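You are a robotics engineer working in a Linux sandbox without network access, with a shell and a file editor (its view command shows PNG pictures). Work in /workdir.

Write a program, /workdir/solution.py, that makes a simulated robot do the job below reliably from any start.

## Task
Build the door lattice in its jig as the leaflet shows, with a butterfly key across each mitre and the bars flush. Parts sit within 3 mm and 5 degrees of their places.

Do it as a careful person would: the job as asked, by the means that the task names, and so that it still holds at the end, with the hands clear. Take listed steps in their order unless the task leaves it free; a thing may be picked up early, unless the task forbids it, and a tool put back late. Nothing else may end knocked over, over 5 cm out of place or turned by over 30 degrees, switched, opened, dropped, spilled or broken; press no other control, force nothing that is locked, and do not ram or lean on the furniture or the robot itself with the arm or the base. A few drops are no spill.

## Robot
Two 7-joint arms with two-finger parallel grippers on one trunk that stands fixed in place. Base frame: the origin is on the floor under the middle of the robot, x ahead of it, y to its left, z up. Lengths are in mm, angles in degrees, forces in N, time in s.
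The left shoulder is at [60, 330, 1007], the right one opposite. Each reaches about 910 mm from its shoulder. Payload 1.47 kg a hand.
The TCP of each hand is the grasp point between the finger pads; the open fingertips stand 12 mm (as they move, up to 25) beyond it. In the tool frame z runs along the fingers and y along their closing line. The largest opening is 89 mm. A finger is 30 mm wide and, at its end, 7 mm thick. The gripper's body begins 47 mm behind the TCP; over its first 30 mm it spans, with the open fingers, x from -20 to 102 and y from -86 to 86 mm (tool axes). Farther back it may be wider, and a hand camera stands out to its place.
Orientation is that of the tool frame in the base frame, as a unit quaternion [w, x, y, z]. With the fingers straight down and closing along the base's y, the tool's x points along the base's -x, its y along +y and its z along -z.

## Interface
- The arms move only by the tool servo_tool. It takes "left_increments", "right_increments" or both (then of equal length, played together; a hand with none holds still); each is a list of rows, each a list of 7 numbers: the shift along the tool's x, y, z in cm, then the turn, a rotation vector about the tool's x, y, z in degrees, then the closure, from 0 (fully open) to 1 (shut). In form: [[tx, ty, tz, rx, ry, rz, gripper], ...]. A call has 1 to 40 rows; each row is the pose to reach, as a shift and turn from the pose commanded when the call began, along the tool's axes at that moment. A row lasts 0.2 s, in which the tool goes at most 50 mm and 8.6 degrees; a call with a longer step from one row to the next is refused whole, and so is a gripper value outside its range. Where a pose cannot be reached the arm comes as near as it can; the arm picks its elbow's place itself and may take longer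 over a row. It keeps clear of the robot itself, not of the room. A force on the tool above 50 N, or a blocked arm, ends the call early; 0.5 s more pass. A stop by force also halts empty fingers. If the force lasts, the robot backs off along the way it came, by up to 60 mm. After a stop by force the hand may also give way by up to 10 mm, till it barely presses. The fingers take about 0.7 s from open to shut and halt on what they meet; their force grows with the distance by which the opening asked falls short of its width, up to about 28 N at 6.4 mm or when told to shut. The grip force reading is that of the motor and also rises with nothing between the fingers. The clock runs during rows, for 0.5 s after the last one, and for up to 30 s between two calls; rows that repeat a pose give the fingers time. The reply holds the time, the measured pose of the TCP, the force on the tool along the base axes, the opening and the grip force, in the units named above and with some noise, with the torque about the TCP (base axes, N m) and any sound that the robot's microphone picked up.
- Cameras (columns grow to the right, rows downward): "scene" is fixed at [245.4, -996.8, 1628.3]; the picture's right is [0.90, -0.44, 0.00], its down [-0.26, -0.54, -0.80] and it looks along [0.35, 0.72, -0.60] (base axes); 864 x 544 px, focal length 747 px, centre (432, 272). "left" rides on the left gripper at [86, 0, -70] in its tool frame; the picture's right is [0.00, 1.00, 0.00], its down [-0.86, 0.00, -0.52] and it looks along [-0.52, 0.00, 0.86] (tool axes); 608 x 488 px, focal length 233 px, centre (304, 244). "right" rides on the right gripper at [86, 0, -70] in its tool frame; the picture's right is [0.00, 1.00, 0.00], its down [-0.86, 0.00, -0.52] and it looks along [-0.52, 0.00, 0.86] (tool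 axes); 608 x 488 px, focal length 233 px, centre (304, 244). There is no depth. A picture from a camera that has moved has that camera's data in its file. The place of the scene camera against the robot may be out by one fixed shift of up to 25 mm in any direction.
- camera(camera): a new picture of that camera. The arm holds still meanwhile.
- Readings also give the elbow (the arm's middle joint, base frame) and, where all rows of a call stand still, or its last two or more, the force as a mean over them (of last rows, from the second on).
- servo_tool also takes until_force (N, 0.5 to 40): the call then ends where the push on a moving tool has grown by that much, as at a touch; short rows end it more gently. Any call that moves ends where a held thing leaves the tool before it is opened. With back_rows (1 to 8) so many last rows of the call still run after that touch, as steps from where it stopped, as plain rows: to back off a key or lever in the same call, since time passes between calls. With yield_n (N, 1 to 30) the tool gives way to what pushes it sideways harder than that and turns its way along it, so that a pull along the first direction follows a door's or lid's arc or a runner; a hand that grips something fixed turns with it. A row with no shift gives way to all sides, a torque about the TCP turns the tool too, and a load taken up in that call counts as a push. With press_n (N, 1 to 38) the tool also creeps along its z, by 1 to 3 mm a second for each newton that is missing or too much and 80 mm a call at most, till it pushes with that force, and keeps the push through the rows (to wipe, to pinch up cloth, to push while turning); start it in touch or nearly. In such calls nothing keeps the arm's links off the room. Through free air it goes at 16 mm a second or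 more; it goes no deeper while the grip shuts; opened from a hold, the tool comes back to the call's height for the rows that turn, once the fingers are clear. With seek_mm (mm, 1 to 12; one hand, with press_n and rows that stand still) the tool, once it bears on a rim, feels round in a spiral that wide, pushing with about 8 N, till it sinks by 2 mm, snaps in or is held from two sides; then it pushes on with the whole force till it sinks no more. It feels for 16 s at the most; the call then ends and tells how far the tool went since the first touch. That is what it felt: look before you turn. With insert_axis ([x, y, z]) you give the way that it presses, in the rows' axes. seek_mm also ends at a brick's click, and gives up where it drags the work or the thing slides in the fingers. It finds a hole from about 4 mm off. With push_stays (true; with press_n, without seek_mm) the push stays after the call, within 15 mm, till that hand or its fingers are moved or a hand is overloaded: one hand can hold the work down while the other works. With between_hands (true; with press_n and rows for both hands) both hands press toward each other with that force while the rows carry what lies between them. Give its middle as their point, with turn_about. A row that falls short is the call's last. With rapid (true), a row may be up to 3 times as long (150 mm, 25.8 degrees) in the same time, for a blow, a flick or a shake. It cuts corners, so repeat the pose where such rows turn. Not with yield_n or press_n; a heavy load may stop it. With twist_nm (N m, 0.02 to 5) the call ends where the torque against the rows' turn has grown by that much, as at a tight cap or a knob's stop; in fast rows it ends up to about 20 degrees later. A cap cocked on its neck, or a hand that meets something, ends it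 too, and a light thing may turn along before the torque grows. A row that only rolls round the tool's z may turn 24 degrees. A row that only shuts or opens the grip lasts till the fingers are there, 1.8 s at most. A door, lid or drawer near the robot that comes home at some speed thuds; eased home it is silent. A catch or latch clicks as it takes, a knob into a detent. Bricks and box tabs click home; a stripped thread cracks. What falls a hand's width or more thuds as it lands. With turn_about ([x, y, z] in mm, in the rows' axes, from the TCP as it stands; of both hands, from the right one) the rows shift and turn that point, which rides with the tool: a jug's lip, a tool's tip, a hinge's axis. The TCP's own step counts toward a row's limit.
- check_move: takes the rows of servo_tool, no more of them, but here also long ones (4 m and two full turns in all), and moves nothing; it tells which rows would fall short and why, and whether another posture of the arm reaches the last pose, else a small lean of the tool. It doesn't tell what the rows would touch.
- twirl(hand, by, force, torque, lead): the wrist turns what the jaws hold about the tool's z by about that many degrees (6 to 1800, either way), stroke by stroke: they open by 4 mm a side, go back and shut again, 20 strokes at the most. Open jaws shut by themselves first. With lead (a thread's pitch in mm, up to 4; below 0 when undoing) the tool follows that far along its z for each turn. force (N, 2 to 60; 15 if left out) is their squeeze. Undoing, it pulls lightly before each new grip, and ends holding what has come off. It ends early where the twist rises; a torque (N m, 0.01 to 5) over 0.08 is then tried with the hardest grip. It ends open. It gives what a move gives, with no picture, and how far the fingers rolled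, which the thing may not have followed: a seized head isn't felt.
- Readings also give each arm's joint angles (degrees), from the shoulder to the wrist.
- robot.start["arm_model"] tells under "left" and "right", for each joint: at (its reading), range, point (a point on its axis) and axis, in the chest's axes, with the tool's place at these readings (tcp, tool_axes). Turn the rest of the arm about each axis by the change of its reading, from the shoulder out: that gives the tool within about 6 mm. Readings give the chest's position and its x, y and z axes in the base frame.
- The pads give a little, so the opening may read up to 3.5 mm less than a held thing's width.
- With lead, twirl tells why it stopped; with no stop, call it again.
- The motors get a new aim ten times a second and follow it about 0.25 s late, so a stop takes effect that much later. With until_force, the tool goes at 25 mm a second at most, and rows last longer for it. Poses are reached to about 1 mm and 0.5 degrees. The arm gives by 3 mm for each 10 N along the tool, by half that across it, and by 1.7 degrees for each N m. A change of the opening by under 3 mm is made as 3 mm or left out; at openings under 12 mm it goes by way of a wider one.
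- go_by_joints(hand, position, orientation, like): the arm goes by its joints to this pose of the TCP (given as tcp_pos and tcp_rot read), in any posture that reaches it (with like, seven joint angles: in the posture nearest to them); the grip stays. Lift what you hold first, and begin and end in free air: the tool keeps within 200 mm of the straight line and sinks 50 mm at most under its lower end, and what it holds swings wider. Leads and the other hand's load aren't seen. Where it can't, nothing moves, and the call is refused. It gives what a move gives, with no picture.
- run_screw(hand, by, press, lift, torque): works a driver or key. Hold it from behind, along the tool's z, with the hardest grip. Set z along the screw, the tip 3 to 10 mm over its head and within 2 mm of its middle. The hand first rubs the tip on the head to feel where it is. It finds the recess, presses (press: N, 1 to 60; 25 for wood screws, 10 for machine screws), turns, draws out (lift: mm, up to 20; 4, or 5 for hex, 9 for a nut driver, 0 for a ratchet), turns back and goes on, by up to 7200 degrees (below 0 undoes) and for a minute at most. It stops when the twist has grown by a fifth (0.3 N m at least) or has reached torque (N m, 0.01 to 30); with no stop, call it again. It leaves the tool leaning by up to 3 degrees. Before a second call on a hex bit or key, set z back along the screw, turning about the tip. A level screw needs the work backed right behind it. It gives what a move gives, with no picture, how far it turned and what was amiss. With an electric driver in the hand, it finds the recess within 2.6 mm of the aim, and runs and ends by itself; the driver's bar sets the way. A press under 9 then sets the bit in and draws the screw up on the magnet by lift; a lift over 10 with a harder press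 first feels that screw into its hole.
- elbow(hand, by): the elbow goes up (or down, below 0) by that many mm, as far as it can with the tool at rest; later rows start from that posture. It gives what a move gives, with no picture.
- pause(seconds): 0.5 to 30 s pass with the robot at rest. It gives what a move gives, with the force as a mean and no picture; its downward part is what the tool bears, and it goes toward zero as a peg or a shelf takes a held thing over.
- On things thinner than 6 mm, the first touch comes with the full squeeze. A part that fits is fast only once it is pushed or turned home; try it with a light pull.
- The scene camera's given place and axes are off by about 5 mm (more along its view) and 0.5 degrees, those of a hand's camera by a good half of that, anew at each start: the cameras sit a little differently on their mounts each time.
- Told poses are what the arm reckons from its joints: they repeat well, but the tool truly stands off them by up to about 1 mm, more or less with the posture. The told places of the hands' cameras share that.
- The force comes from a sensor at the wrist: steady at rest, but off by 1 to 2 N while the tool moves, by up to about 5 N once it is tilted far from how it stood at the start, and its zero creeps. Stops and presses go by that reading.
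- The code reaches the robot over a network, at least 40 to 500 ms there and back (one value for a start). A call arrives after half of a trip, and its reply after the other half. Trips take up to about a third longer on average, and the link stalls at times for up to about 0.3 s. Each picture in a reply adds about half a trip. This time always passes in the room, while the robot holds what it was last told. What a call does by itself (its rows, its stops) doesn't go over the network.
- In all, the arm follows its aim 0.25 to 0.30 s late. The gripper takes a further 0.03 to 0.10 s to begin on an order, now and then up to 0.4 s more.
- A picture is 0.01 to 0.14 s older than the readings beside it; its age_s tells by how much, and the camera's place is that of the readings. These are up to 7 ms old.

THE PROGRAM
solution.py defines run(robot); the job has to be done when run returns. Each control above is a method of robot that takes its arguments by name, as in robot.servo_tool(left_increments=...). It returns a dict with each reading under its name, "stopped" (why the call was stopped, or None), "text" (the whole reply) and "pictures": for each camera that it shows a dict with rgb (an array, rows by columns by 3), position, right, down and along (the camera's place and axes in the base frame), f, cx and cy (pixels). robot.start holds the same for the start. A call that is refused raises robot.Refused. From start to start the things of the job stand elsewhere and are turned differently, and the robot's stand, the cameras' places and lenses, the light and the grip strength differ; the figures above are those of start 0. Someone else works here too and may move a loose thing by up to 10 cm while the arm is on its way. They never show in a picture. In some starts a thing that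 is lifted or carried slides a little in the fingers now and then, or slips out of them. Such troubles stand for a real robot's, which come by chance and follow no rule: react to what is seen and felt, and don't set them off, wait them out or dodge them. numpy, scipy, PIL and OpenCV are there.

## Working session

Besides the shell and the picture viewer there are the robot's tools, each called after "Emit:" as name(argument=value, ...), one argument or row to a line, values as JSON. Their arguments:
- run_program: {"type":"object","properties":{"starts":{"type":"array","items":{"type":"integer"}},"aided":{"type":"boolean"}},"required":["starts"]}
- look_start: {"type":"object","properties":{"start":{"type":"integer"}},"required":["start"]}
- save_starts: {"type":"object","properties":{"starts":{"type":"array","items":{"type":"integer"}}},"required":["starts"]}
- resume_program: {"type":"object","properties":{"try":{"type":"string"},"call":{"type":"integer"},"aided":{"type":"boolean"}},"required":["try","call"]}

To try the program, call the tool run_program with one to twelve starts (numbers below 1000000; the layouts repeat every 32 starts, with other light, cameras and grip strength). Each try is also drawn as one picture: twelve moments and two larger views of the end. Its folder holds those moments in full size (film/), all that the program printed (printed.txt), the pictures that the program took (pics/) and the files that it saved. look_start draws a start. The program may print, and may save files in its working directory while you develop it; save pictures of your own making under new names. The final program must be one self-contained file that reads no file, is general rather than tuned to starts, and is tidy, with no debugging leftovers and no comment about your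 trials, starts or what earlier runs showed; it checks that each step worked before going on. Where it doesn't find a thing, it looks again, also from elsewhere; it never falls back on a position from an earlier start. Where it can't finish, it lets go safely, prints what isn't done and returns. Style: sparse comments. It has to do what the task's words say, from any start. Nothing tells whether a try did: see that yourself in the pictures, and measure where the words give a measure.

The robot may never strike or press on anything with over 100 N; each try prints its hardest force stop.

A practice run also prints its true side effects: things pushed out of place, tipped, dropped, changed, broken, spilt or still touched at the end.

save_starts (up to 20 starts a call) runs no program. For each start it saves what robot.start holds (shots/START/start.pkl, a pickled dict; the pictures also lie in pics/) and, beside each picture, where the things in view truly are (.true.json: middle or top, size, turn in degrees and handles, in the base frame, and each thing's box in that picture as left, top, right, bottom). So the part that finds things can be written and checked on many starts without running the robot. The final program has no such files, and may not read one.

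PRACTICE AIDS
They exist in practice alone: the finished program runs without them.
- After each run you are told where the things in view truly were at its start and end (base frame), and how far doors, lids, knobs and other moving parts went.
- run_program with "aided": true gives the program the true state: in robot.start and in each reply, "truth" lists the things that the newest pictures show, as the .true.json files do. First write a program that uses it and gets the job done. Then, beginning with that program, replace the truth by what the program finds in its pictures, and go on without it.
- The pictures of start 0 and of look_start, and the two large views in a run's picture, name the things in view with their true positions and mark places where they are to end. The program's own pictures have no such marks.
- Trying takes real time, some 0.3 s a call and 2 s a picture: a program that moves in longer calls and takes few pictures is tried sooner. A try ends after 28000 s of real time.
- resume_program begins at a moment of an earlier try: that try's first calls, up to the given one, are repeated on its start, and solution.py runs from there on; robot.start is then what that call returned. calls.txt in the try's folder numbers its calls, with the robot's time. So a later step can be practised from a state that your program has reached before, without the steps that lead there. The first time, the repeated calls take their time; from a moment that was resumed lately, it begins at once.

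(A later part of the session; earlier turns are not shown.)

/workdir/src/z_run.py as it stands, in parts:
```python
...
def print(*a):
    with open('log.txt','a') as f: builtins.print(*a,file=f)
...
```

Emit:
run_program(
  starts=[0,2,3,5,7,8,9,10,11,13,14,15],
)

```text
start 0: the program ran to its end; ended at 164 s after 122 calls; force stops 0; side effects: none; picture: runs/016_start0/film.png
truly, at the start (base frame, mm): 
truly, at the end (base frame, mm):

start 2: the program crashed; ended at 20 s after 12 calls; force stops 0; side effects: none; picture: runs/016_start2/film.png
truly, at the start (base frame, mm): 
truly, at the end (base frame, mm): 
Traceback (most recent call last):
  File "solution.py", line 1108, in run
    job=Job(Counted(robot)); job.survey(); print(len(job.things))
                             ~~~~~~~~~~^^
  File "solution.py", line 966, in survey
    self.find_jig()
    ~~~~~~~~~~~~~^^
  File "solution.py", line 942, in find_jig
    raise Trouble("the jig wasn't found")
<run_path>.Trouble: the jig wasn't found

start 3: the program ran to its end; ended at 677 s after 471 calls; force stops 0; side effects: none; picture: runs/016_start3/film.png
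truly, at the start (base frame, mm): 
truly, at the end (base frame, mm): mitred side middle [671.0, 139.0, 759.0], turned 180.0 degrees; butterfly key middle [780.0, -79.0, 770.0], turned -135.0 degrees; mitred side middle [562.0, 30.0, 759.0], turned -90.0 degrees; butterfly key middle [562.0, 139.0, 770.0], turned 44.0 degrees; mitred side middle [780.0, 30.0, 759.0], turned 90.0 degrees; butterfly key middle [780.0, 140.0, 770.0], turned -45.0 degrees; mitred side middle [671.0, -79.0, 759.0], turned 0.0 degrees; butterfly key middle [562.0, -78.0, 770.0], turned 135.0 degrees; lattice bar middle [605.0, 31.0, 761.0], turned 90.0 degrees; lattice bar middle [645.0, 31.0, 761.0], turned 90.0 degrees; lattice bar middle [697.0, 31.0, 761.0], turned 90.0 degrees; lattice bar middle [737.0, 30.0, 761.0], turned 90.0 degrees; lattice bar middle [672.0, 57.0, 761.0], turned 0.0 degrees; lattice bar middle [672.0, 97.0, 761.0], turned 0.0 degrees; lattice bar middle [671.0, 5.0, 761.0], turned 0.0 degrees; lattice bar middle [671.0, -35.0, 761.0], turned 0.0 degrees

start 5: the program ran to its end; ended at 630 s after 464 calls; force stops 0; side effects: none; picture: runs/016_start5/film.png
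truly, at the start (base frame, mm): 
truly, at the end (base frame, mm): mitred side middle [621.0, -129.0, 759.0], turned 0.0 degrees; butterfly key middle [512.0, -130.0, 770.0], turned 135.0 degrees; mitred side middle [512.0, -20.0, 759.0], turned -90.0 degrees; butterfly key middle [512.0, 89.0, 770.0], turned 45.0 degrees; mitred side middle [730.0, -20.0, 759.0], turned 90.0 degrees; butterfly key middle [730.0, -129.0, 770.0], turned -134.0 degrees; mitred side middle [621.0, 89.0, 759.0], turned 180.0 degrees; butterfly key middle [730.0, 89.0, 770.0], turned -45.0 degrees; lattice bar middle [687.0, -20.0, 761.0], turned 90.0 degrees; lattice bar middle [555.0, -20.0, 761.0], turned 90.0 degrees; lattice bar middle [595.0, -20.0, 761.0], turned 90.0 degrees; lattice bar middle [647.0, -20.0, 761.0], turned 90.0 degrees; lattice bar middle [622.0, 46.0, 761.0], turned 0.0 degrees; lattice bar middle [621.0, 6.0, 761.0], turned 0.0 degrees; lattice bar middle [621.0, -46.0, 761.0], turned 0.0 degrees; lattice bar middle [622.0, -86.0, 761.0], turned 0.0 degrees

start 7: the program ran to its end; ended at 650 s after 464 calls; force stops 0; side effects: none; picture: runs/016_start7/film.png
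truly, at the start (base frame, mm): 
truly, at the end (base frame, mm): mitred side middle [671.0, 89.0, 759.0], turned 180.0 degrees; butterfly key middle [780.0, -129.0, 770.0], turned 45.0 degrees; mitred side middle [671.0, -129.0, 759.0], turned 0.0 degrees; butterfly key middle [562.0, 89.0, 770.0], turned 45.0 degrees; mitred side middle [780.0, -20.0, 759.0], turned 90.0 degrees; butterfly key middle [562.0, -129.0, 770.0], turned 135.0 degrees; mitred side middle [562.0, -20.0, 759.0], turned -90.0 degrees; butterfly key middle [780.0, 89.0, 770.0], turned 135.0 degrees; lattice bar middle [605.0, -20.0, 761.0], turned -90.0 degrees; lattice bar middle [645.0, -20.0, 761.0], turned 90.0 degrees; lattice bar middle [697.0, -20.0, 761.0], turned 90.0 degrees; lattice bar middle [737.0, -20.0, 761.0], turned 90.0 degrees; lattice bar middle [671.0, 46.0, 761.0], turned 0.0 degrees; lattice bar middle [671.0, 6.0, 761.0], turned 0.0 degrees; lattice bar middle [671.0, -46.0, 761.0], turned 0.0 degrees; lattice bar middle [671.0, -86.0, 761.0], turned 0.0 degrees

start 8: the program ran to its end; ended at 190 s after 121 calls; force stops 0; side effects: none; picture: runs/016_start8/film.png
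truly, at the start (base frame, mm): 
truly, at the end (base frame, mm):

start 9: the program ran to its end; ended at 696 s after 447 calls; force stops 0; side effects: none; picture: runs/016_start9/film.png
truly, at the start (base frame, mm): 
truly, at the end (base frame, mm): mitred side middle [621.0, 189.0, 759.0], turned 180.0 degrees; butterfly key middle [730.0, 189.0, 770.0], turned -45.0 degrees; mitred side middle [512.0, 80.0, 759.0], turned -90.0 degrees; butterfly key middle [511.0, -29.0, 770.0], turned -45.0 degrees; mitred side middle [730.0, 80.0, 759.0], turned 90.0 degrees; butterfly key middle [730.0, -29.0, 770.0], turned -135.0 degrees; mitred side middle [621.0, -29.0, 759.0], turned 0.0 degrees; butterfly key middle [512.0, 189.0, 770.0], turned -137.0 degrees; lattice bar middle [555.0, 80.0, 761.0], turned -90.0 degrees; lattice bar middle [595.0, 80.0, 761.0], turned 90.0 degrees; lattice bar middle [647.0, 80.0, 761.0], turned 90.0 degrees; lattice bar middle [687.0, 80.0, 761.0], turned 90.0 degrees; lattice bar middle [621.0, 15.0, 761.0], turned 0.0 degrees; lattice bar middle [621.0, 55.0, 761.0], turned 0.0 degrees; lattice bar middle [622.0, 107.0, 761.0], turned 0.0 degrees; lattice bar middle [621.0, 146.0, 761.0], turned 0.0 degrees

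start 10: the program ran to its end; ended at 227 s after 163 calls; force stops 0; side effects: none; picture: runs/016_start10/film.png
truly, at the start (base frame, mm): 
truly, at the end (base frame, mm):

start 11: the program ran to its end; ended at 728 s after 486 calls; force stops 0; side effects: none; picture: runs/016_start11/film.png
truly, at the start (base frame, mm): 
truly, at the end (base frame, mm): mitred side middle [621.0, 89.0, 759.0], turned 180.0 degrees; butterfly key middle [730.0, 89.0, 770.0], turned -45.0 degrees; mitred side middle [512.0, -20.0, 759.0], turned -90.0 degrees; butterfly key middle [512.0, -129.0, 770.0], turned 135.0 degrees; mitred side middle [730.0, -20.0, 759.0], turned 90.0 degrees; butterfly key middle [512.0, 89.0, 770.0], turned -135.0 degrees; mitred side middle [621.0, -129.0, 759.0], turned 0.0 degrees; butterfly key middle [730.0, -129.0, 770.0], turned 45.0 degrees; lattice bar middle [555.0, -20.0, 761.0], turned 90.0 degrees; lattice bar middle [595.0, -20.0, 761.0], turned 90.0 degrees; lattice bar middle [647.0, -20.0, 761.0], turned 90.0 degrees; lattice bar middle [687.0, -20.0, 761.0], turned 90.0 degrees; lattice bar middle [621.0, 46.0, 761.0], turned 0.0 degrees; lattice bar middle [622.0, 6.0, 761.0], turned 0.0 degrees; lattice bar middle [621.0, -46.0, 761.0], turned 0.0 degrees; lattice bar middle [621.0, -86.0, 761.0], turned 0.0 degrees

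start 13: the program ran to its end; ended at 303 s after 204 calls; force stops 0; side effects: none; picture: runs/016_start13/film.png
truly, at the start (base frame, mm): 
truly, at the end (base frame, mm):

start 14: the program ran to its end; ended at 525 s after 383 calls; force stops 0; side effects: none; picture: runs/016_start14/film.png
truly, at the start (base frame, mm): 
truly, at the end (base frame, mm):

start 15: the program ran to its end; ended at 612 s after 455 calls; force stops 0; side effects: none; picture: runs/016_start15/film.png
truly, at the start (base frame, mm): 
truly, at the end (base frame, mm):
```

```bash
cd /workdir; for d in runs/016_*; do echo "#### $d"; python - $d/log.txt <<'EOF'
import sys,re
for l in open(sys.argv[1]):
    l=re.sub(r'drift \[[^]]*\]','',l.rstrip()); l=re.sub(' +',' ',l)
    if '==' in l: cur=l; continue
    m=re.search(r'(held|seen) ([\d.]+) (slip )?\[([^]]*)\]',l)
    if m and (float(m[2])<.7 or max(abs(float(v)) for v in m[4].split()[:3])>1.5): print(cur[:60],'::',l)
    if re.search('STOP|TEXT|TROUBLE|no plan|refused|Error|SOUND',l): print(l[:200])
EOF
done
```

```text
#### runs/016_start0
119 STOP stopped (left hand): the held thing left the tool; the commanded pose is now the measured one
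119 TROUBLE stopped (left hand): the held thing left the tool; the commanded pose is now the measured one 0.0
#### runs/016_start10
148 == left rail left (array([ 0. , 40.3, 4.3]), -90, 14, 43 :: 154 seen 0.0 [-0.01 0.71 0. 0. 0. -0.56] 
148 == left rail left (array([ 0. , 40.3, 4.3]), -90, 14, 43 :: 158 held 0.0 slip [ 0. 0.77 0. -0. -0. 0. ] w 0.0
158 TROUBLE lost 0.0
#### runs/016_start11
168 == far left key left (array([0. , 7. , 9.5]), -90, 20, 2 :: 172 seen 0.96 [ 1.38 -1.72 0.02 0. 0. -0.07] 
275 == near right key right (array([ 0. , -7. , 9.5]), 90, 4 :: 280 seen 1.0 [ 0.62 1.69 0. -0. 0. 0.15] 
287 refused it found no way there; nothing moved [ 457.89 -105.96 835.7 ]
289 refused it found no way there; nothing moved [ 464.25 -110.49 835.64]
291 refused it found no way there; nothing moved [ 470.89 -115.42 836.05]
293 refused it found no way there; nothing moved [ 476.97 -119.55 835.54]
295 refused it found no way there; nothing moved [ 483.36 -124.41 835.58]
332 == lower bar 2 right (array([-12. , 0. , 6.8]), 0, 20, 8 :: 336 seen 1.0 [ 2.46 0.02 -0.14 -0. -0. -0.1 ] 
332 == lower bar 2 right (array([-12. , 0. , 6.8]), 0, 20, 8 :: 338 seen 1.0 [-2.18 -0.11 0.02 -0. -0. 0.05] 
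332 == lower bar 2 right (array([-12. , 0. , 6.8]), 0, 20, 8 :: 346 held 0.69 slip [-0.17 0.25 -0. 0. -0. 0.02] w 7.9
332 == lower bar 2 right (array([-12. , 0. , 6.8]), 0, 20, 8 :: 348 held 0.6 slip [-0.27 -0.05 -0. 0. 0. 0.01] w 7.9
354 == lower bar 3 right (array([-12. , 0. , 6.8]), 0, 20, 8 :: 357 seen 1.0 [ 2.55 0.06 -0.13 0. -0. -0.1 ] 
375 == lower bar 4 right (array([-12. , 0. , 6.8]), 0, 20, 8 :: 384 held 0.61 slip [-0.03 -0.49 -0. -0. 0. 0.01] w 7.9
375 == lower bar 4 right (array([-12. , 0. , 6.8]), 0, 20, 8 :: 388 held 0.67 slip [-0.15 0.24 -0. 0. 0. -0.04] w 7.9
375 == lower bar 4 right (array([-12. , 0. , 6.8]), 0, 20, 8 :: 390 held 0.6 slip [-0.18 -0.07 -0. -0. 0. 0.05] w 7.9
375 == lower bar 4 right (array([-12. , 0. , 6.8]), 0, 20, 8 :: 392 held 0.51 slip [ 0.8 -0.05 0. -0. -0. 0.04] w 7.9
464 == upper bar 4 right (array([-12. , 0. , 6.8]), 0, 20, 8 :: 468 seen 0.0 [ 0.04 -0.15 0. 0. 0. 0.05] 
#### runs/016_start13
126 == far rail left (array([ 0. , 40.3, 4.3]), -90, 14, 43. :: 139 held 0.63 slip [ 0.01 -0.01 0. -0. -0. -0.03] w 43.2
126 == far rail left (array([ 0. , 40.3, 4.3]), -90, 14, 43. :: 141 held 0.68 slip [ 0.02 -0.01 0. -0. -0. 0.01] w 43.2
191 == far right key left (array([0. , 7. , 9.5]), -90, 30,  :: 197 seen 0.02 [-0.61 4.08 0. 0. -0. -0.1 ] 
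191 == far right key left (array([0. , 7. , 9.5]), -90, 30,  :: 201 held 0.0 slip [ 0. 0. 0. 0. -0. 0.] w 0.0
201 TROUBLE lost 0.0
#### runs/016_start14
17 refused it found no way there; nothing moved [ 514.59 -132.53 840.7 ]
103 == right rail left (array([-3., 0., 5.]), 0, 40, 32) 40. :: 109 seen 1.0 [-0.29 -1.55 0. -0. -0. -0.11] 
131 == far rail right (array([ 0. , 40.3, 4.3]), -90, 14, 43 :: 154 held 0.34 slip [ 0.13 0.9 0. -0. 0. -0.08] w 43.2
183 == far left key right (array([ 0. , -7. , 9.5]), 90, 30, :: 212 held 0.64 slip [ 0.16 1.94 -0. -0. 0. 0.16] w 27.9
lower bar 4 no plan
370 == upper bar 1 right (array([-12. , 0. , 6.8]), 0, 20, 8 :: 374 seen 0.0 [-0.01 -5.53 -0.01 0. 0. -0.27] 
370 == upper bar 1 right (array([-12. , 0. , 6.8]), 0, 20, 8 :: 376 seen 0.24 [ 0. 0.26 -0. -0. 0. 0.7 ] 
370 == upper bar 1 right (array([-12. , 0. , 6.8]), 0, 20, 8 :: 380 held 0.01 slip [-0.27 -1.45 -0.01 0. 0. -0.23] w 0.0
380 TROUBLE lost 0.0
#### runs/016_start15
lower bar 3 no plan
lower bar 4 no plan
366 == upper bar 2 right (array([-12. , 0. , 6.8]), 0, 20, 8 :: 370 seen 0.0 [-0.81 0.16 -0. -0. -0. 0.09] 
408 == upper bar 3 right (array([-12. , 0. , 6.8]), 0, 20, 8 :: 412 seen 0.0 [ 0.21 -0.03 -0. -0. -0. 0.38] 
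408 == upper bar 3 right (array([-12. , 0. , 6.8]), 0, 20, 8 :: 414 seen 0.55 [ 0.11 -0.65 -0.07 0. -0. -0.43] 
433 == upper bar 4 right (array([-12. , 0. , 6.8]), 0, 20, 8 :: 437 seen 0.0 [-0.19 -0.29 0. 0. 0. 0.31] 
433 == upper bar 4 right (array([-12. , 0. , 6.8]), 0, 20, 8 :: 439 seen 0.55 [ 0.04 -0.56 0. 0. 0. -0.34] 
#### runs/016_start2
#### runs/016_start3
99 == right rail left (array([-10.9, 0. , 5. ]), 0, 20, 32)  :: 120 held 0.44 slip [-0.83 0.32 0. -0. -0. -0.41] w 32.0
126 == far rail left (array([ 0. , 39.7, 4.3]), -90, 18, 43. :: 136 held 0.21 slip [ 0.31 -1.88 0. 0. 0. 0.09] w 43.2
126 == far rail left (array([ 0. , 39.7, 4.3]), -90, 18, 43. :: 141 held 0.91 slip [ 0.16 1.67 0. -0. -0. -0.08] w 43.2
169 == far left key left (array([0. , 7. , 9.5]), -90, 30, 2 :: 190 held 0.55 slip [-0.8 -2.01 0. 0. 0. 0.04] w 28.0
315 == lower bar 2 right (array([-6.5, 0. , 6.8]), 0, 30, 8) :: 334 held 0.62 slip [ 0.47 -0.11 0. -0. 0. 0.19] w 8.0
338 == lower bar 3 right (array([-12. , 0. , 6.8]), 0, 20, 8 :: 348 held 0.62 slip [-0.29 -0.14 -0. -0. 0. 0.05] w 8.0
338 == lower bar 3 right (array([-12. , 0. , 6.8]), 0, 20, 8 :: 352 held 0.63 slip [ 0.52 0.4 0. 0. -0. -0.12] w 8.0
338 == lower bar 3 right (array([-12. , 0. , 6.8]), 0, 20, 8 :: 356 held 0.63 slip [ 0.16 -0.13 -0. 0. -0. 0.06] w 8.0
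360 == lower bar 4 right (array([-12. , 0. , 6.8]), 0, 20, 8 :: 369 held 0.63 slip [-0.14 -0.11 -0. -0. -0. -0.06] w 8.0
406 == upper bar 2 right (array([-12. , 0. , 6.8]), 0, 20, 8 :: 412 seen 0.0 [-0.05 -0.04 -0. -0. 0. 0.05] 
428 == upper bar 3 right (array([-12. , 0. , 6.8]), 0, 20, 8 :: 432 seen 0.0 [-0.07 0.04 0. -0. 0. 0.03] 
428 == upper bar 3 right (array([-12. , 0. , 6.8]), 0, 20, 8 :: 434 seen 0.0 [ 0.2 -0. 0. -0. -0. 0.01] 
450 == upper bar 4 right (array([-12. , 0. , 6.8]), 0, 20, 8 :: 454 seen 0.0 [ 0.25 -0.09 0. -0. 0. 0.08] 
450 == upper bar 4 right (array([-12. , 0. , 6.8]), 0, 20, 8 :: 456 seen 0.0 [ 0.15 -0.14 0. -0. -0. -0.08] 
#### runs/016_start5
352 == lower bar 4 right (array([-12. , 0. , 6.8]), 0, 20, 8 :: 363 held 0.68 slip [-0.12 -0.11 -0. -0. -0. -0.11] w 8.0
398 == upper bar 2 right (array([-12. , 0. , 6.8]), 0, 20, 8 :: 402 seen 0.0 [-0.22 -0.04 0. -0. 0. 0.38] 
420 == upper bar 3 right (array([-12. , 0. , 6.8]), 0, 20, 8 :: 424 seen 0.0 [ 0.15 0.04 -0. -0. -0. 0.22] 
420 == upper bar 3 right (array([-12. , 0. , 6.8]), 0, 20, 8 :: 426 seen 0.55 [ 0.36 -0.39 -0.12 0. -0. -0.21] 
442 == upper bar 4 right (array([-12. , 0. , 6.8]), 0, 20, 8 :: 446 seen 0.0 [-0.3 -0.3 -0. -0. 0. 0.47] 
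442 == upper bar 4 right (array([-12. , 0. , 6.8]), 0, 20, 8 :: 448 seen 0.55 [ 0.29 -0.76 -0.12 0. -0. -0.51] 
#### runs/016_start7
79 == near rail left (array([-10.9, 0. , 5. ]), 0, 20, 32) 4 :: 99 held 0.66 slip [ 0.66 -0.07 0. 0. -0. -0.17] w 32.0
189 refused it found no way there; nothing moved [ 586.79 -210.12 835.49]
191 refused it found no way there; nothing moved [ 617.73 -161.71 836.02]
193 refused it found no way there; nothing moved [ 648.44 -113.54 835.39]
#### runs/016_start8
110 STOP stopped in row 6 (left hand): the held thing left the tool; the commanded pose is now the measured one
101 == right rail left (array([ 0. , 40.3, 4.3]), -90, 14, 4 :: 111 held 0.02 slip [ 0.05 1.25 -0. 0. -0. -0.79] w 8.4
101 == right rail left (array([ 0. , 40.3, 4.3]), -90, 14, 4 :: 117 held 0.11 slip [-1.39 -0.25 0.01 -0. -0. -0.17] w 0.0
117 TROUBLE lost 0.0
#### runs/016_start9
194 == far right key left (array([0. , 7. , 9.5]), -90, 30,  :: 212 held 0.52 slip [ 0.03 -2.05 -0. -0. 0. -0.11] w 27.9
243 == near right key right (array([ 0. , -7. , 9.5]), 90, 1 :: 254 held 0.56 slip [ 0.12 -0.16 0. -0. 0. 0.2 ] w 27.9
```

```bash
cd /workdir && ls && cat mk.sh && wc -l src/*.py && cat src/a_core.py src/b_vision.py
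```

```text
__pycache__
ex_base.py
geo.py
m1.py
m2.py
m3.py
meas.py
mk.sh
mont.py
off.py
par.sh
pics
runs
shots
solution.py
src
start0
t1.py
t2.py
t3.py
t4.py
tmp
v1.py
v2.py
v3.py
cat src/*.py > solution.py; python -m pyflakes solution.py 2>/dev/null || python -m py_compile solution.py
  238 src/a_core.py
  199 src/b_vision.py
  144 src/c_find.py
  142 src/d_arm.py
  153 src/e_plan.py
  203 src/f_job.py
   31 src/z_run.py
 1110 total
"""Builds the door lattice in its jig: rails, butterfly keys, lower bars, upper bars.

Poses are 4x4 matrices in the base frame (mm); angles are in degrees. A part's own frame has
its origin in the middle of its underside, x along its length and z up.
"""
import collections
import functools
import itertools

import cv2
import numpy as np
from scipy.ndimage import gaussian_filter1d
from scipy.optimize import least_squares
from scipy.spatial import ConvexHull, cKDTree
from scipy.spatial.transform import Rotation

BENCH_HEIGHT = 740.0
JIG_HALF, JIG_FLOOR, JIG_PLATE = 145.0, 8.0, 11.0
FRAME_TOP = 30.0
RAIL_OFFSET = 109.0
BAR_LINES = (-66.0, -26.0, 26.0, 66.0)
FULL_OPENING = 89.0
TRAVEL_HEIGHT = 95.0
CAMERA_PLACE, GAZE = np.array([86.0, 0, -70]), np.array([-0.28, 0, 0.96])
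BOX_EDGES = [(i + k, (i + 1) % 4 + k) for i in range(4) for k in (0, 4)] + [(i, i + 4) for i in range(4)]


# Geometry

def frame(position=(0, 0, 0), turn=(0, 0, 0)):
    pose = np.eye(4)
    pose[:3, :3] = cv2.Rodrigues(np.radians(np.asarray(turn, float)))[0]
    pose[:3, 3] = position
    return pose


def flat(x, y, z, yaw=0.0):
    return frame((x, y, z), (0, 0, yaw))


def leaning(position, heading, lean):
    """Tool pose with the fingers pointing down and, by the lean, toward the heading."""
    return flat(*position, heading) @ frame(turn=(0, -lean, 0)) @ np.diag([1.0, -1, -1, 1])


def inv(pose):
    return np.linalg.inv(pose)


def apply(pose, points):
    return np.asarray(points, float) @ pose[:3, :3].T + pose[:3, 3]


def raised(pose, height):
    return frame((0, 0, height)) @ pose


def turn_of(pose):
    return Rotation.from_matrix(pose[:3, :3]).as_rotvec(degrees=True)


def yaw_of(pose):
    return np.degrees(np.arctan2(pose[1, 0], pose[0, 0]))


def heading_of(tool):
    return np.degrees(np.arctan2(tool[0, 1], -tool[1, 1]))


def apart(a, b):
    step = inv(a) @ b
    return np.linalg.norm(step[:3, 3]), np.linalg.norm(turn_of(step))


def between(a, b, share):
    step = inv(a) @ b
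    return a @ frame(step[:3, 3] * share, turn_of(step) * share)


def wrap(angle):
    return (angle + 180) % 360 - 180


def unit(vectors):
    return vectors / np.linalg.norm(vectors, axis=-1, keepdims=True).clip(1e-12)


def box(x0, x1, y0, y1, z0, z1):
    return [(x0, y0), (x1, y0), (x1, y1), (x0, y1)], z0, z1


def corners_of(prisms):
    return np.array([[(*xy, z) for z in (z0, z1) for xy in outline]
                     for outline, z0, z1 in prisms], float)


def half_spaces(corners):
    a, b, c = (corners[:, i] for i in ([0, 1, 2, 3, 0, 4], [1, 2, 3, 0, 1, 5], [4, 5, 6, 7, 2, 6]))
    normals = unit(np.cross(b - a, c - a))
    normals *= np.sign(((a - corners.mean(1, keepdims=True)) * normals).sum(2, keepdims=True))
    return normals, (normals * a).sum(2)


def rays_hit(points, directions, normals, offsets):
    size = (len(points), *offsets.shape)
    normals = normals.reshape(-1, 3).T
    rate = (directions @ normals).reshape(size)
    rate[np.abs(rate) < 1e-9] = 1e-9
    reach = (offsets - (points @ normals).reshape(size)) / rate
    return (np.where(rate < 0, reach, 0).max(2) < np.where(rate > 0, reach, 1e9).min(2)).any(1)


class Shape:
    """A solid made of four-sided prisms, with sample points along its true edges."""

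    def __init__(self, prisms, spacing):
        self.corners = corners_of(prisms)
        self.low, self.high = self.corners.min((0, 1)), self.corners.max((0, 1))
        self.hull = corners_of([box(*np.column_stack([self.low, self.high]).ravel())])[0]
        self.faces, self.hull_faces = half_spaces(self.corners), half_spaces(self.hull[None])
        points, tangents = [], []
        for corner, (i, j) in itertools.product(self.corners, BOX_EDGES):
            count = max(1, int(np.linalg.norm(corner[j] - corner[i]) / spacing))
            points += [corner[i] + (corner[j] - corner[i]) * (k + 0.5) / count for k in range(count)]
            tangents += [corner[j] - corner[i]] * count
        points, tangents = np.array(points), unit(np.array(tangents))
        u = unit(np.cross(tangents, [0.3, 0.5, 0.81]))
        v = np.cross(tangents, u)
        probes = np.array([np.cos(a) * u + np.sin(a) * v for a in np.arange(24) * np.pi / 12])
        inside = np.array([self.contains(points + 0.03 * probe) for probe in probes])
        solid, outward = inside.sum(0), -unit((probes * inside[..., None]).sum(0))
        keep = np.flatnonzero((solid != 12) & (solid < 24))
        doubles = cKDTree(points[keep]).query_pairs(0.4 * spacing, output_type="ndarray")
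        keep = np.delete(keep, doubles[:, 1])
        self.points, self.tangents, self.outward = points[keep], tangents[keep], outward[keep]
        self.convex = solid[keep] < 12

    def contains(self, points):
        normals, offsets = self.faces
        depth = (points @ normals.reshape(-1, 3).T).reshape(len(points), *offsets.shape)
        return (depth <= offsets + 1e-9).all(2).any(1)

    def hides(self, points, eye, skin):
        directions = unit(eye - points)
        hidden = rays_hit(points, directions, *self.hull_faces)
        hidden[hidden] = rays_hit(points[hidden], directions[hidden],
                                  self.faces[0], self.faces[1] - skin)
        return hidden


def jig_prisms():
    outer, inner, end, floor, top = 144.75, 125.5, 70.2, 7.6, 16.6
    prisms = [box(-outer, outer, -outer, outer, 0, floor)]
    for a, b in itertools.product((1, -1), repeat=2):
        prisms += [box(a * inner, a * outer, b * end, b * outer, floor, top),
                   box(a * end, a * inner, b * inner, b * outer, floor, top)]
    return prisms


def rack_prisms():
    half_x, half_y, slot, floor, top = 112.8, 130.8, 100.25, 5.0, 9.6
    walls = [-half_y, *(32 * (k - 3.5) + s * 5 for k in range(8) for s in (-1, 1)), half_y]
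    return ([box(-half_x, half_x, -half_y, half_y, 0, floor)]
            + [box(s * slot, s * half_x, -half_y, half_y, floor, top) for s in (1, -1)]
            + [box(-slot, slot, a, b, floor, top) for a, b in zip(walls[::2], walls[1::2])])


def teeth(half_length, half_gap):
    ends = [-half_length, *(line + s * half_gap for line in BAR_LINES for s in (-1, 1)), half_length]
    return list(zip(ends[::2], ends[1::2]))


def rail_prisms():
    """The side with the pockets faces +y."""
    top, socket_floor, end = 22.0, 14.0, 70.33
    prisms = [box(-end, end, -16, 10, 0, top), box(-end, end, 10, 16, 0, 4)]
    prisms += [box(a, b, 10, 16, 4, top) for a, b in teeth(end, 4.33)[1:-1]]
    tip, heel = np.array([124.8, -16]), np.array([92.8, 16])
    along, inward, middle = unit(heel - tip), unit(np.array([-1.0, -1])), (tip + heel) / 2
    waist = [middle + s * 4.92 * along for s in (-1, 1)]
    wing = [middle + s * 8.4 * along + 14.2 * inward for s in (-1, 1)]
    foot = (wing[0][0], -16)
    pieces = [([(end, -16), tip, heel, (end, 16)], 0, socket_floor),
              ([foot, tip, waist[0], wing[0]], socket_floor, top),
              ([(end, -16), foot, wing[0], wing[1]], socket_floor, top),
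              ([wing[1], waist[1], heel, (end, 16)], socket_floor, top),
              ([(end, -16), wing[1], (end, 16), (end, 0)], socket_floor, top)]
    return prisms + [(np.array(outline) * (s, 1), z0, z1) for s in (1, -1) for outline, z0, z1 in pieces]


def key_prisms():
    return [([(0, -4.42), (s * 13.85, -7.8), (s * 13.85, 7.8), (0, 4.42)], 0.2, 16.8) for s in (1, -1)]


def bar_prisms(notches_up):
    spine, comb = ((0.1, 8.7), (8.7, 17.9)) if notches_up else ((9.3, 17.9), (0.1, 9.3))
    return ([box(-98.15, 98.15, -3.96, 3.96, *spine)]
            + [box(a, b, -3.96, 3.96, *comb) for a, b in teeth(98.15, 4.58)])


SHAPES = {"jig": Shape(jig_prisms(), 3.0), "rack": Shape(rack_prisms(), 3.5),
          "rail": Shape(rail_prisms(), 1.8), "key": Shape(key_prisms(), 0.9),
          "lower bar": Shape(bar_prisms(True), 1.5), "upper bar": Shape(bar_prisms(False), 1.5)}


class Thing:
    def __init__(self, kind, pose, settled=False):
        self.kind, self.pose, self.settled = kind, pose, settled

    @property
    def shape(self):
        return SHAPES[self.kind]

    @property
    def hull(self):
        return apply(self.pose, self.shape.hull)

    def crisp(self, index):
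        """Which of these edge samples lie neither in a corner nor on the ground, where shadows blur them."""
        heights = apply(self.pose, self.shape.points[index])[:, 2]
        return self.shape.convex[index] & (heights > self.hull[:, 2].min() + 1)


def tip_length(opening):
    return np.interp(opening, [0, 18, 36, 53, 71, 89], [25.0, 25.5, 24.7, 22.6, 18.6, 12.5])


def hand_boxes(opening):
    """Pads, ribs, links, body and camera of a hand, in its tool frame."""
    tip, inner = tip_length(opening), opening / 2
    boxes = []
    for s in (1, -1):
        boxes += [box(-15, 15, s * inner, s * (inner + 6.6), tip - 42, tip),
                  box(-8.5, 8.5, s * inner, s * (inner + 12.5), tip - 42, tip - 7),
                  box(-17, 17, s * inner, s * (inner + 20), tip - 55, tip - 36),
                  box(-18, 18, s * inner, s * min(86, inner + 58), -47, tip - 54)]
    return boxes + [box(-24, 28, -65, 65, -77, -47), box(-38, 38, -65, 65, -150, -77),
                    box(66, 104, -20, 20, -100, -58), box(-50, 50, -50, 50, -330, -150)]


# Fitting shapes to the edges in pictures

JIG_TO_HOUSING = np.array([0.771, 0.775, 0.835])


class Shot:
    """A picture of a hand camera, with the best known pose of that camera."""

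    def __init__(self, picture, camera, mount, opening):
        self.image = np.asarray(picture["rgb"], np.float32)
        self.focal, self.centre = picture["f"], np.array([picture["cx"], picture["cy"]]) - 0.5
        self.camera, self.mount, self.opening = camera, mount, opening
        rows, columns = self.image.shape[:2]
        housing = self.image[-rows // 15:-3, 3 * columns // 8:5 * columns // 8]
        self.grey = np.median(housing, axis=(0, 1)).clip(20) * JIG_TO_HOUSING
        mask = np.ones(self.image.shape[:2], np.uint8)
        mask[2:-2, 2:-2] = 0
        for corners in corners_of(hand_boxes(opening)[:9]):
            outline = self.project(apply(self.tool, corners)).astype(np.int32)
            cv2.fillConvexPoly(mask, cv2.convexHull(outline), 1)
        self.free = cv2.dilate(mask, np.ones((11, 11))) == 0

    @property
    def tool(self):
        return self.camera @ inv(self.mount)

    @property
    def eye(self):
        return self.camera[:3, 3]

    def project(self, points):
        local = (points - self.eye) @ self.camera[:3, :3]
        return self.centre + self.focal * local[..., :2] / local[..., 2:].clip(1.0)

    def sees(self, pixels):
        column, row = np.moveaxis(np.rint(pixels).astype(int), -1, 0)
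        rows, columns = self.free.shape
        return self.free[row.clip(0, rows - 1), column.clip(0, columns - 1)]

    def sample(self, pixels, method=cv2.INTER_CUBIC):
        pixels = pixels.astype(np.float32)
        return cv2.remap(self.image, pixels[..., 0], pixels[..., 1], method,
                         borderMode=cv2.BORDER_REPLICATE)

    def trace(self, points, tangents):
        pixels = self.project(points)
        along = unit(self.project(points + 0.1 * tangents) - pixels)
        return pixels, along, along[:, ::-1] * (1, -1)

    def in_sight(self, points, owner, things):
        index = np.flatnonzero(self.sees(self.project(points)))
        for other in things:
            if len(index):
                local = inv(other.pose)
                index = index[~other.shape.hides(apply(local, points[index]), apply(local, self.eye),
                                                 0.02 if other is owner else 0.0)]
        return index

    def clear_edges(self, things, wanted):
        """For each wanted thing, its edge samples that are in sight and apart from other edges."""
        spans = {t: self.project(apply(t.pose, t.shape.hull)) for t in things}

        def overlap(a, b):
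            return (spans[a].min(0) < spans[b].max(0) + 4).all() and (spans[b].min(0) < spans[a].max(0) + 4).all()

        visible, traces = {}, []
        for thing in things:
            if any(overlap(thing, other) for other in wanted):
                points = apply(thing.pose, thing.shape.points)
                index = self.in_sight(points, thing, [t for t in things if overlap(t, thing)])
                visible[thing] = index
                traces.append(self.trace(points[index], thing.shape.tangents[index] @ thing.pose[:3, :3].T))
        pixels, _, normals = (np.vstack(column) for column in zip(*traces))
        alone = np.ones(len(pixels), bool)
        pairs = cKDTree(pixels).query_pairs(3.0, output_type="ndarray")
        for own, other in (pairs.T, pairs.T[::-1]):
            gap = pixels[own] - pixels[other]
            across = np.abs((gap * normals[own]).sum(1))
            alike = np.abs((normals[own] * normals[other]).sum(1)) > 0.6
            alone[own[(across > 0.5) & (alike | ((gap ** 2).sum(1) - across ** 2 < 1))]] = False
        parts = np.split(alone, np.cumsum([len(index) for index in visible.values()])[:-1])
        return {t: index[ok] for (t, index), ok in zip(visible.items(), parts) if t in wanted}

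    def match(self, points, tangents, span):
        """Offset (px) from each edge sample to the edge nearby, its weight, and px per mm of shift."""
        pixels, along, normals = self.trace(points, tangents)
        steps = np.arange(-span - 2.5, span + 2.6, 0.5)
        line = pixels[:, None] + steps[:, None] * normals[:, None]
        profile = sum(self.sample(line + k * along[:, None]) for k in (-1, 0, 1)) / 3
        slope = 2 * np.linalg.norm(gaussian_filter1d(profile, 1.3, axis=1, order=1), axis=2)
        peaks = (slope >= np.roll(slope, 1, 1)) & (slope > np.roll(slope, -1, 1)) & (np.abs(steps) <= span)
        best = (slope * peaks * np.exp(-0.85 * (steps / span) ** 2)).argmax(1).clip(1, len(steps) - 2)
        rows = np.arange(len(best))
        before, peak, after = (slope[rows, best + k] for k in (-1, 0, 1))
        offset = steps[best] + (0.25 * (before - after) / np.minimum(before - 2 * peak + after, -1e-6)).clip(-1, 1)
        weight = np.where(peaks[rows, best] & (peak > 3.5), np.minimum(peak / 15, 1), 0)
        axes = self.camera[:3, :3]
        depth = (points - self.eye) @ axes[:, 2]
        gain = np.column_stack([self.focal * normals, -((pixels - self.centre) * normals).sum(1)])
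        return offset, weight, gain / depth[:, None] @ axes.T


def match_edges(shot, thing, index, span):
    """Points, offsets (px), weights, px per mm of shift, and px per mm that the thing seems to swell."""
    shape, axes = thing.shape, thing.pose[:3, :3]
    points = apply(thing.pose, shape.points[index])
    offset, weight, gain = shot.match(points, shape.tangents[index] @ axes.T, span)
    weight = weight * np.where(thing.crisp(index), 1.0, 0.25)
    return points, offset, weight, gain, (gain * (shape.outward[index] @ axes.T)).sum(1)


def robust_step(pivot, prior, freedom, matches, span, sign=1):
    """The motion about the pivot that best closes the matched offsets."""
    points, offset, weight, gain, swell = (np.concatenate(column) for column in zip(*matches))
    gain = sign * gain @ pivot[:3, :3]
    slope = np.column_stack([gain, np.radians(np.cross(apply(inv(pivot), points), gain)), swell])
    gone = inv(prior) @ pivot
    gone, stiffness = np.r_[gone[:3, 3], turn_of(gone), 0], np.maximum((*freedom, 0.5), 1e-4) ** -2.0
    step = np.zeros(7)
    for scale in np.geomspace(span, max(0.3, span / 5), 6):
        trust = weight / (1 + ((offset - slope @ step) / scale) ** 2)
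        step = np.linalg.solve(slope.T @ (slope * trust[:, None]) + np.diag(stiffness),
                               slope.T @ (trust * offset) - stiffness * gone)
    return pivot @ frame(step[:3], step[3:6]) @ inv(pivot)


def fit_thing(thing, shots, things, freedom, spans=(5, 3, 2, 1.5), pivot=None):
    """Moves the thing onto its edges; freedom is the spread of shifts and turns at the pivot."""
    things = [t for t in things if t is not thing] + [thing]
    if pivot is None:
        pivot = flat(*thing.hull.mean(0), yaw_of(thing.pose))
    prior = pivot
    for count, span in enumerate(spans):
        if count % 2 == 0:
            seen = [(shot, shot.clear_edges(things, [thing])[thing]) for shot in shots]
            seen = [(shot, index) for shot, index in seen if len(index)]
        if not seen:
            return 0.0
        motion = robust_step(pivot, prior, freedom, [match_edges(s, thing, i, span) for s, i in seen], span)
        thing.pose, pivot = motion @ thing.pose, motion @ pivot
    return support(thing, seen)


def support(thing, seen):
    """Share of the expected edges that are there, for the worse of two edge directions."""
    found, lengthwise = [], []
    for shot, index in seen:
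        _, offset, weight, gain, _ = match_edges(shot, thing, index, 3)
        near = np.abs(offset) < 0.55 + 0.25 * np.linalg.norm(gain, axis=1)
        crisp = thing.crisp(index)
        found += list((near & (weight > 0))[crisp])
        lengthwise += list(np.abs(thing.shape.tangents[index[crisp], 0]) > 0.9)
    found, lengthwise = np.array(found, bool), np.array(lengthwise, bool)
    shares = [found[group].mean() for group in (lengthwise, ~lengthwise) if group.sum() > 2]
    return min(shares) if len(found) > 15 else 0.0


def fit_camera(shot, things, spans=(3, 2, 1.5)):
    """Corrects the camera's pose by the things whose places are settled."""
    seen = []
    for thing, index in shot.clear_edges(things, [t for t in things if t.settled]).items():
        rays = apply(thing.pose, thing.shape.points[index]) - shot.eye
        index = index[unit(rays)[:, 2] < -0.45]
        if len(index) > 20:
            seen.append((thing, index))
    start, freedom = shot.camera, (0.5, 0.5, 0.5, 0.04, 0.04, 0.04)
    for span in spans if seen else ():
        matches = [match_edges(shot, thing, index, span) for thing, index in seen]
        shot.camera = robust_step(shot.camera, start, freedom, matches, span, -1) @ shot.camera


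def fit_mount(shots, jig):
    """The error of a camera's told pose, from several views of the jig, which is located too."""
    told, values = [shot.camera for shot in shots], np.zeros(10)

    def misfit(values, views):
        error, place = frame(values[:3], values[3:6]), jig.pose @ flat(*values[6:])
        gaps = [inv(place) @ camera @ error @ seen for camera, seen in views]
        return np.concatenate([values[:3] / 4, values[3:6] / 0.4]
                              + [np.r_[gap[:3, 3] / 0.2, turn_of(gap) / 0.06] for gap in gaps])

    for spans in ((10, 7, 4, 3, 2, 1.5), (4, 3, 2, 1.5), (2, 1.5)):
        views = []
        for shot, camera in zip(shots, told):
            shot.camera = camera @ frame(values[:3], values[3:6])
            seen = Thing("jig", jig.pose @ flat(*values[6:]))
            if fit_thing(seen, [shot], [], (8, 8, 8, 0.7, 0.7, 0.7), spans) > 0.65:
                views.append((camera, inv(shot.camera) @ seen.pose))
        if len(views) < 3:
            return None
        fit = least_squares(misfit, values, loss="soft_l1", args=(views,))
        values = fit.x
    print('mount', len(views), values.round(2), 'rms', np.sqrt((fit.fun[6:].reshape(-1, 6) ** 2).mean(0)).round(2))  # DBG
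    if len(views) < 5 or np.abs(fit.fun).mean() > 3:
        return None
    jig.pose = jig.pose @ flat(*values[6:])
    return frame(values[:3], values[3:6])
```

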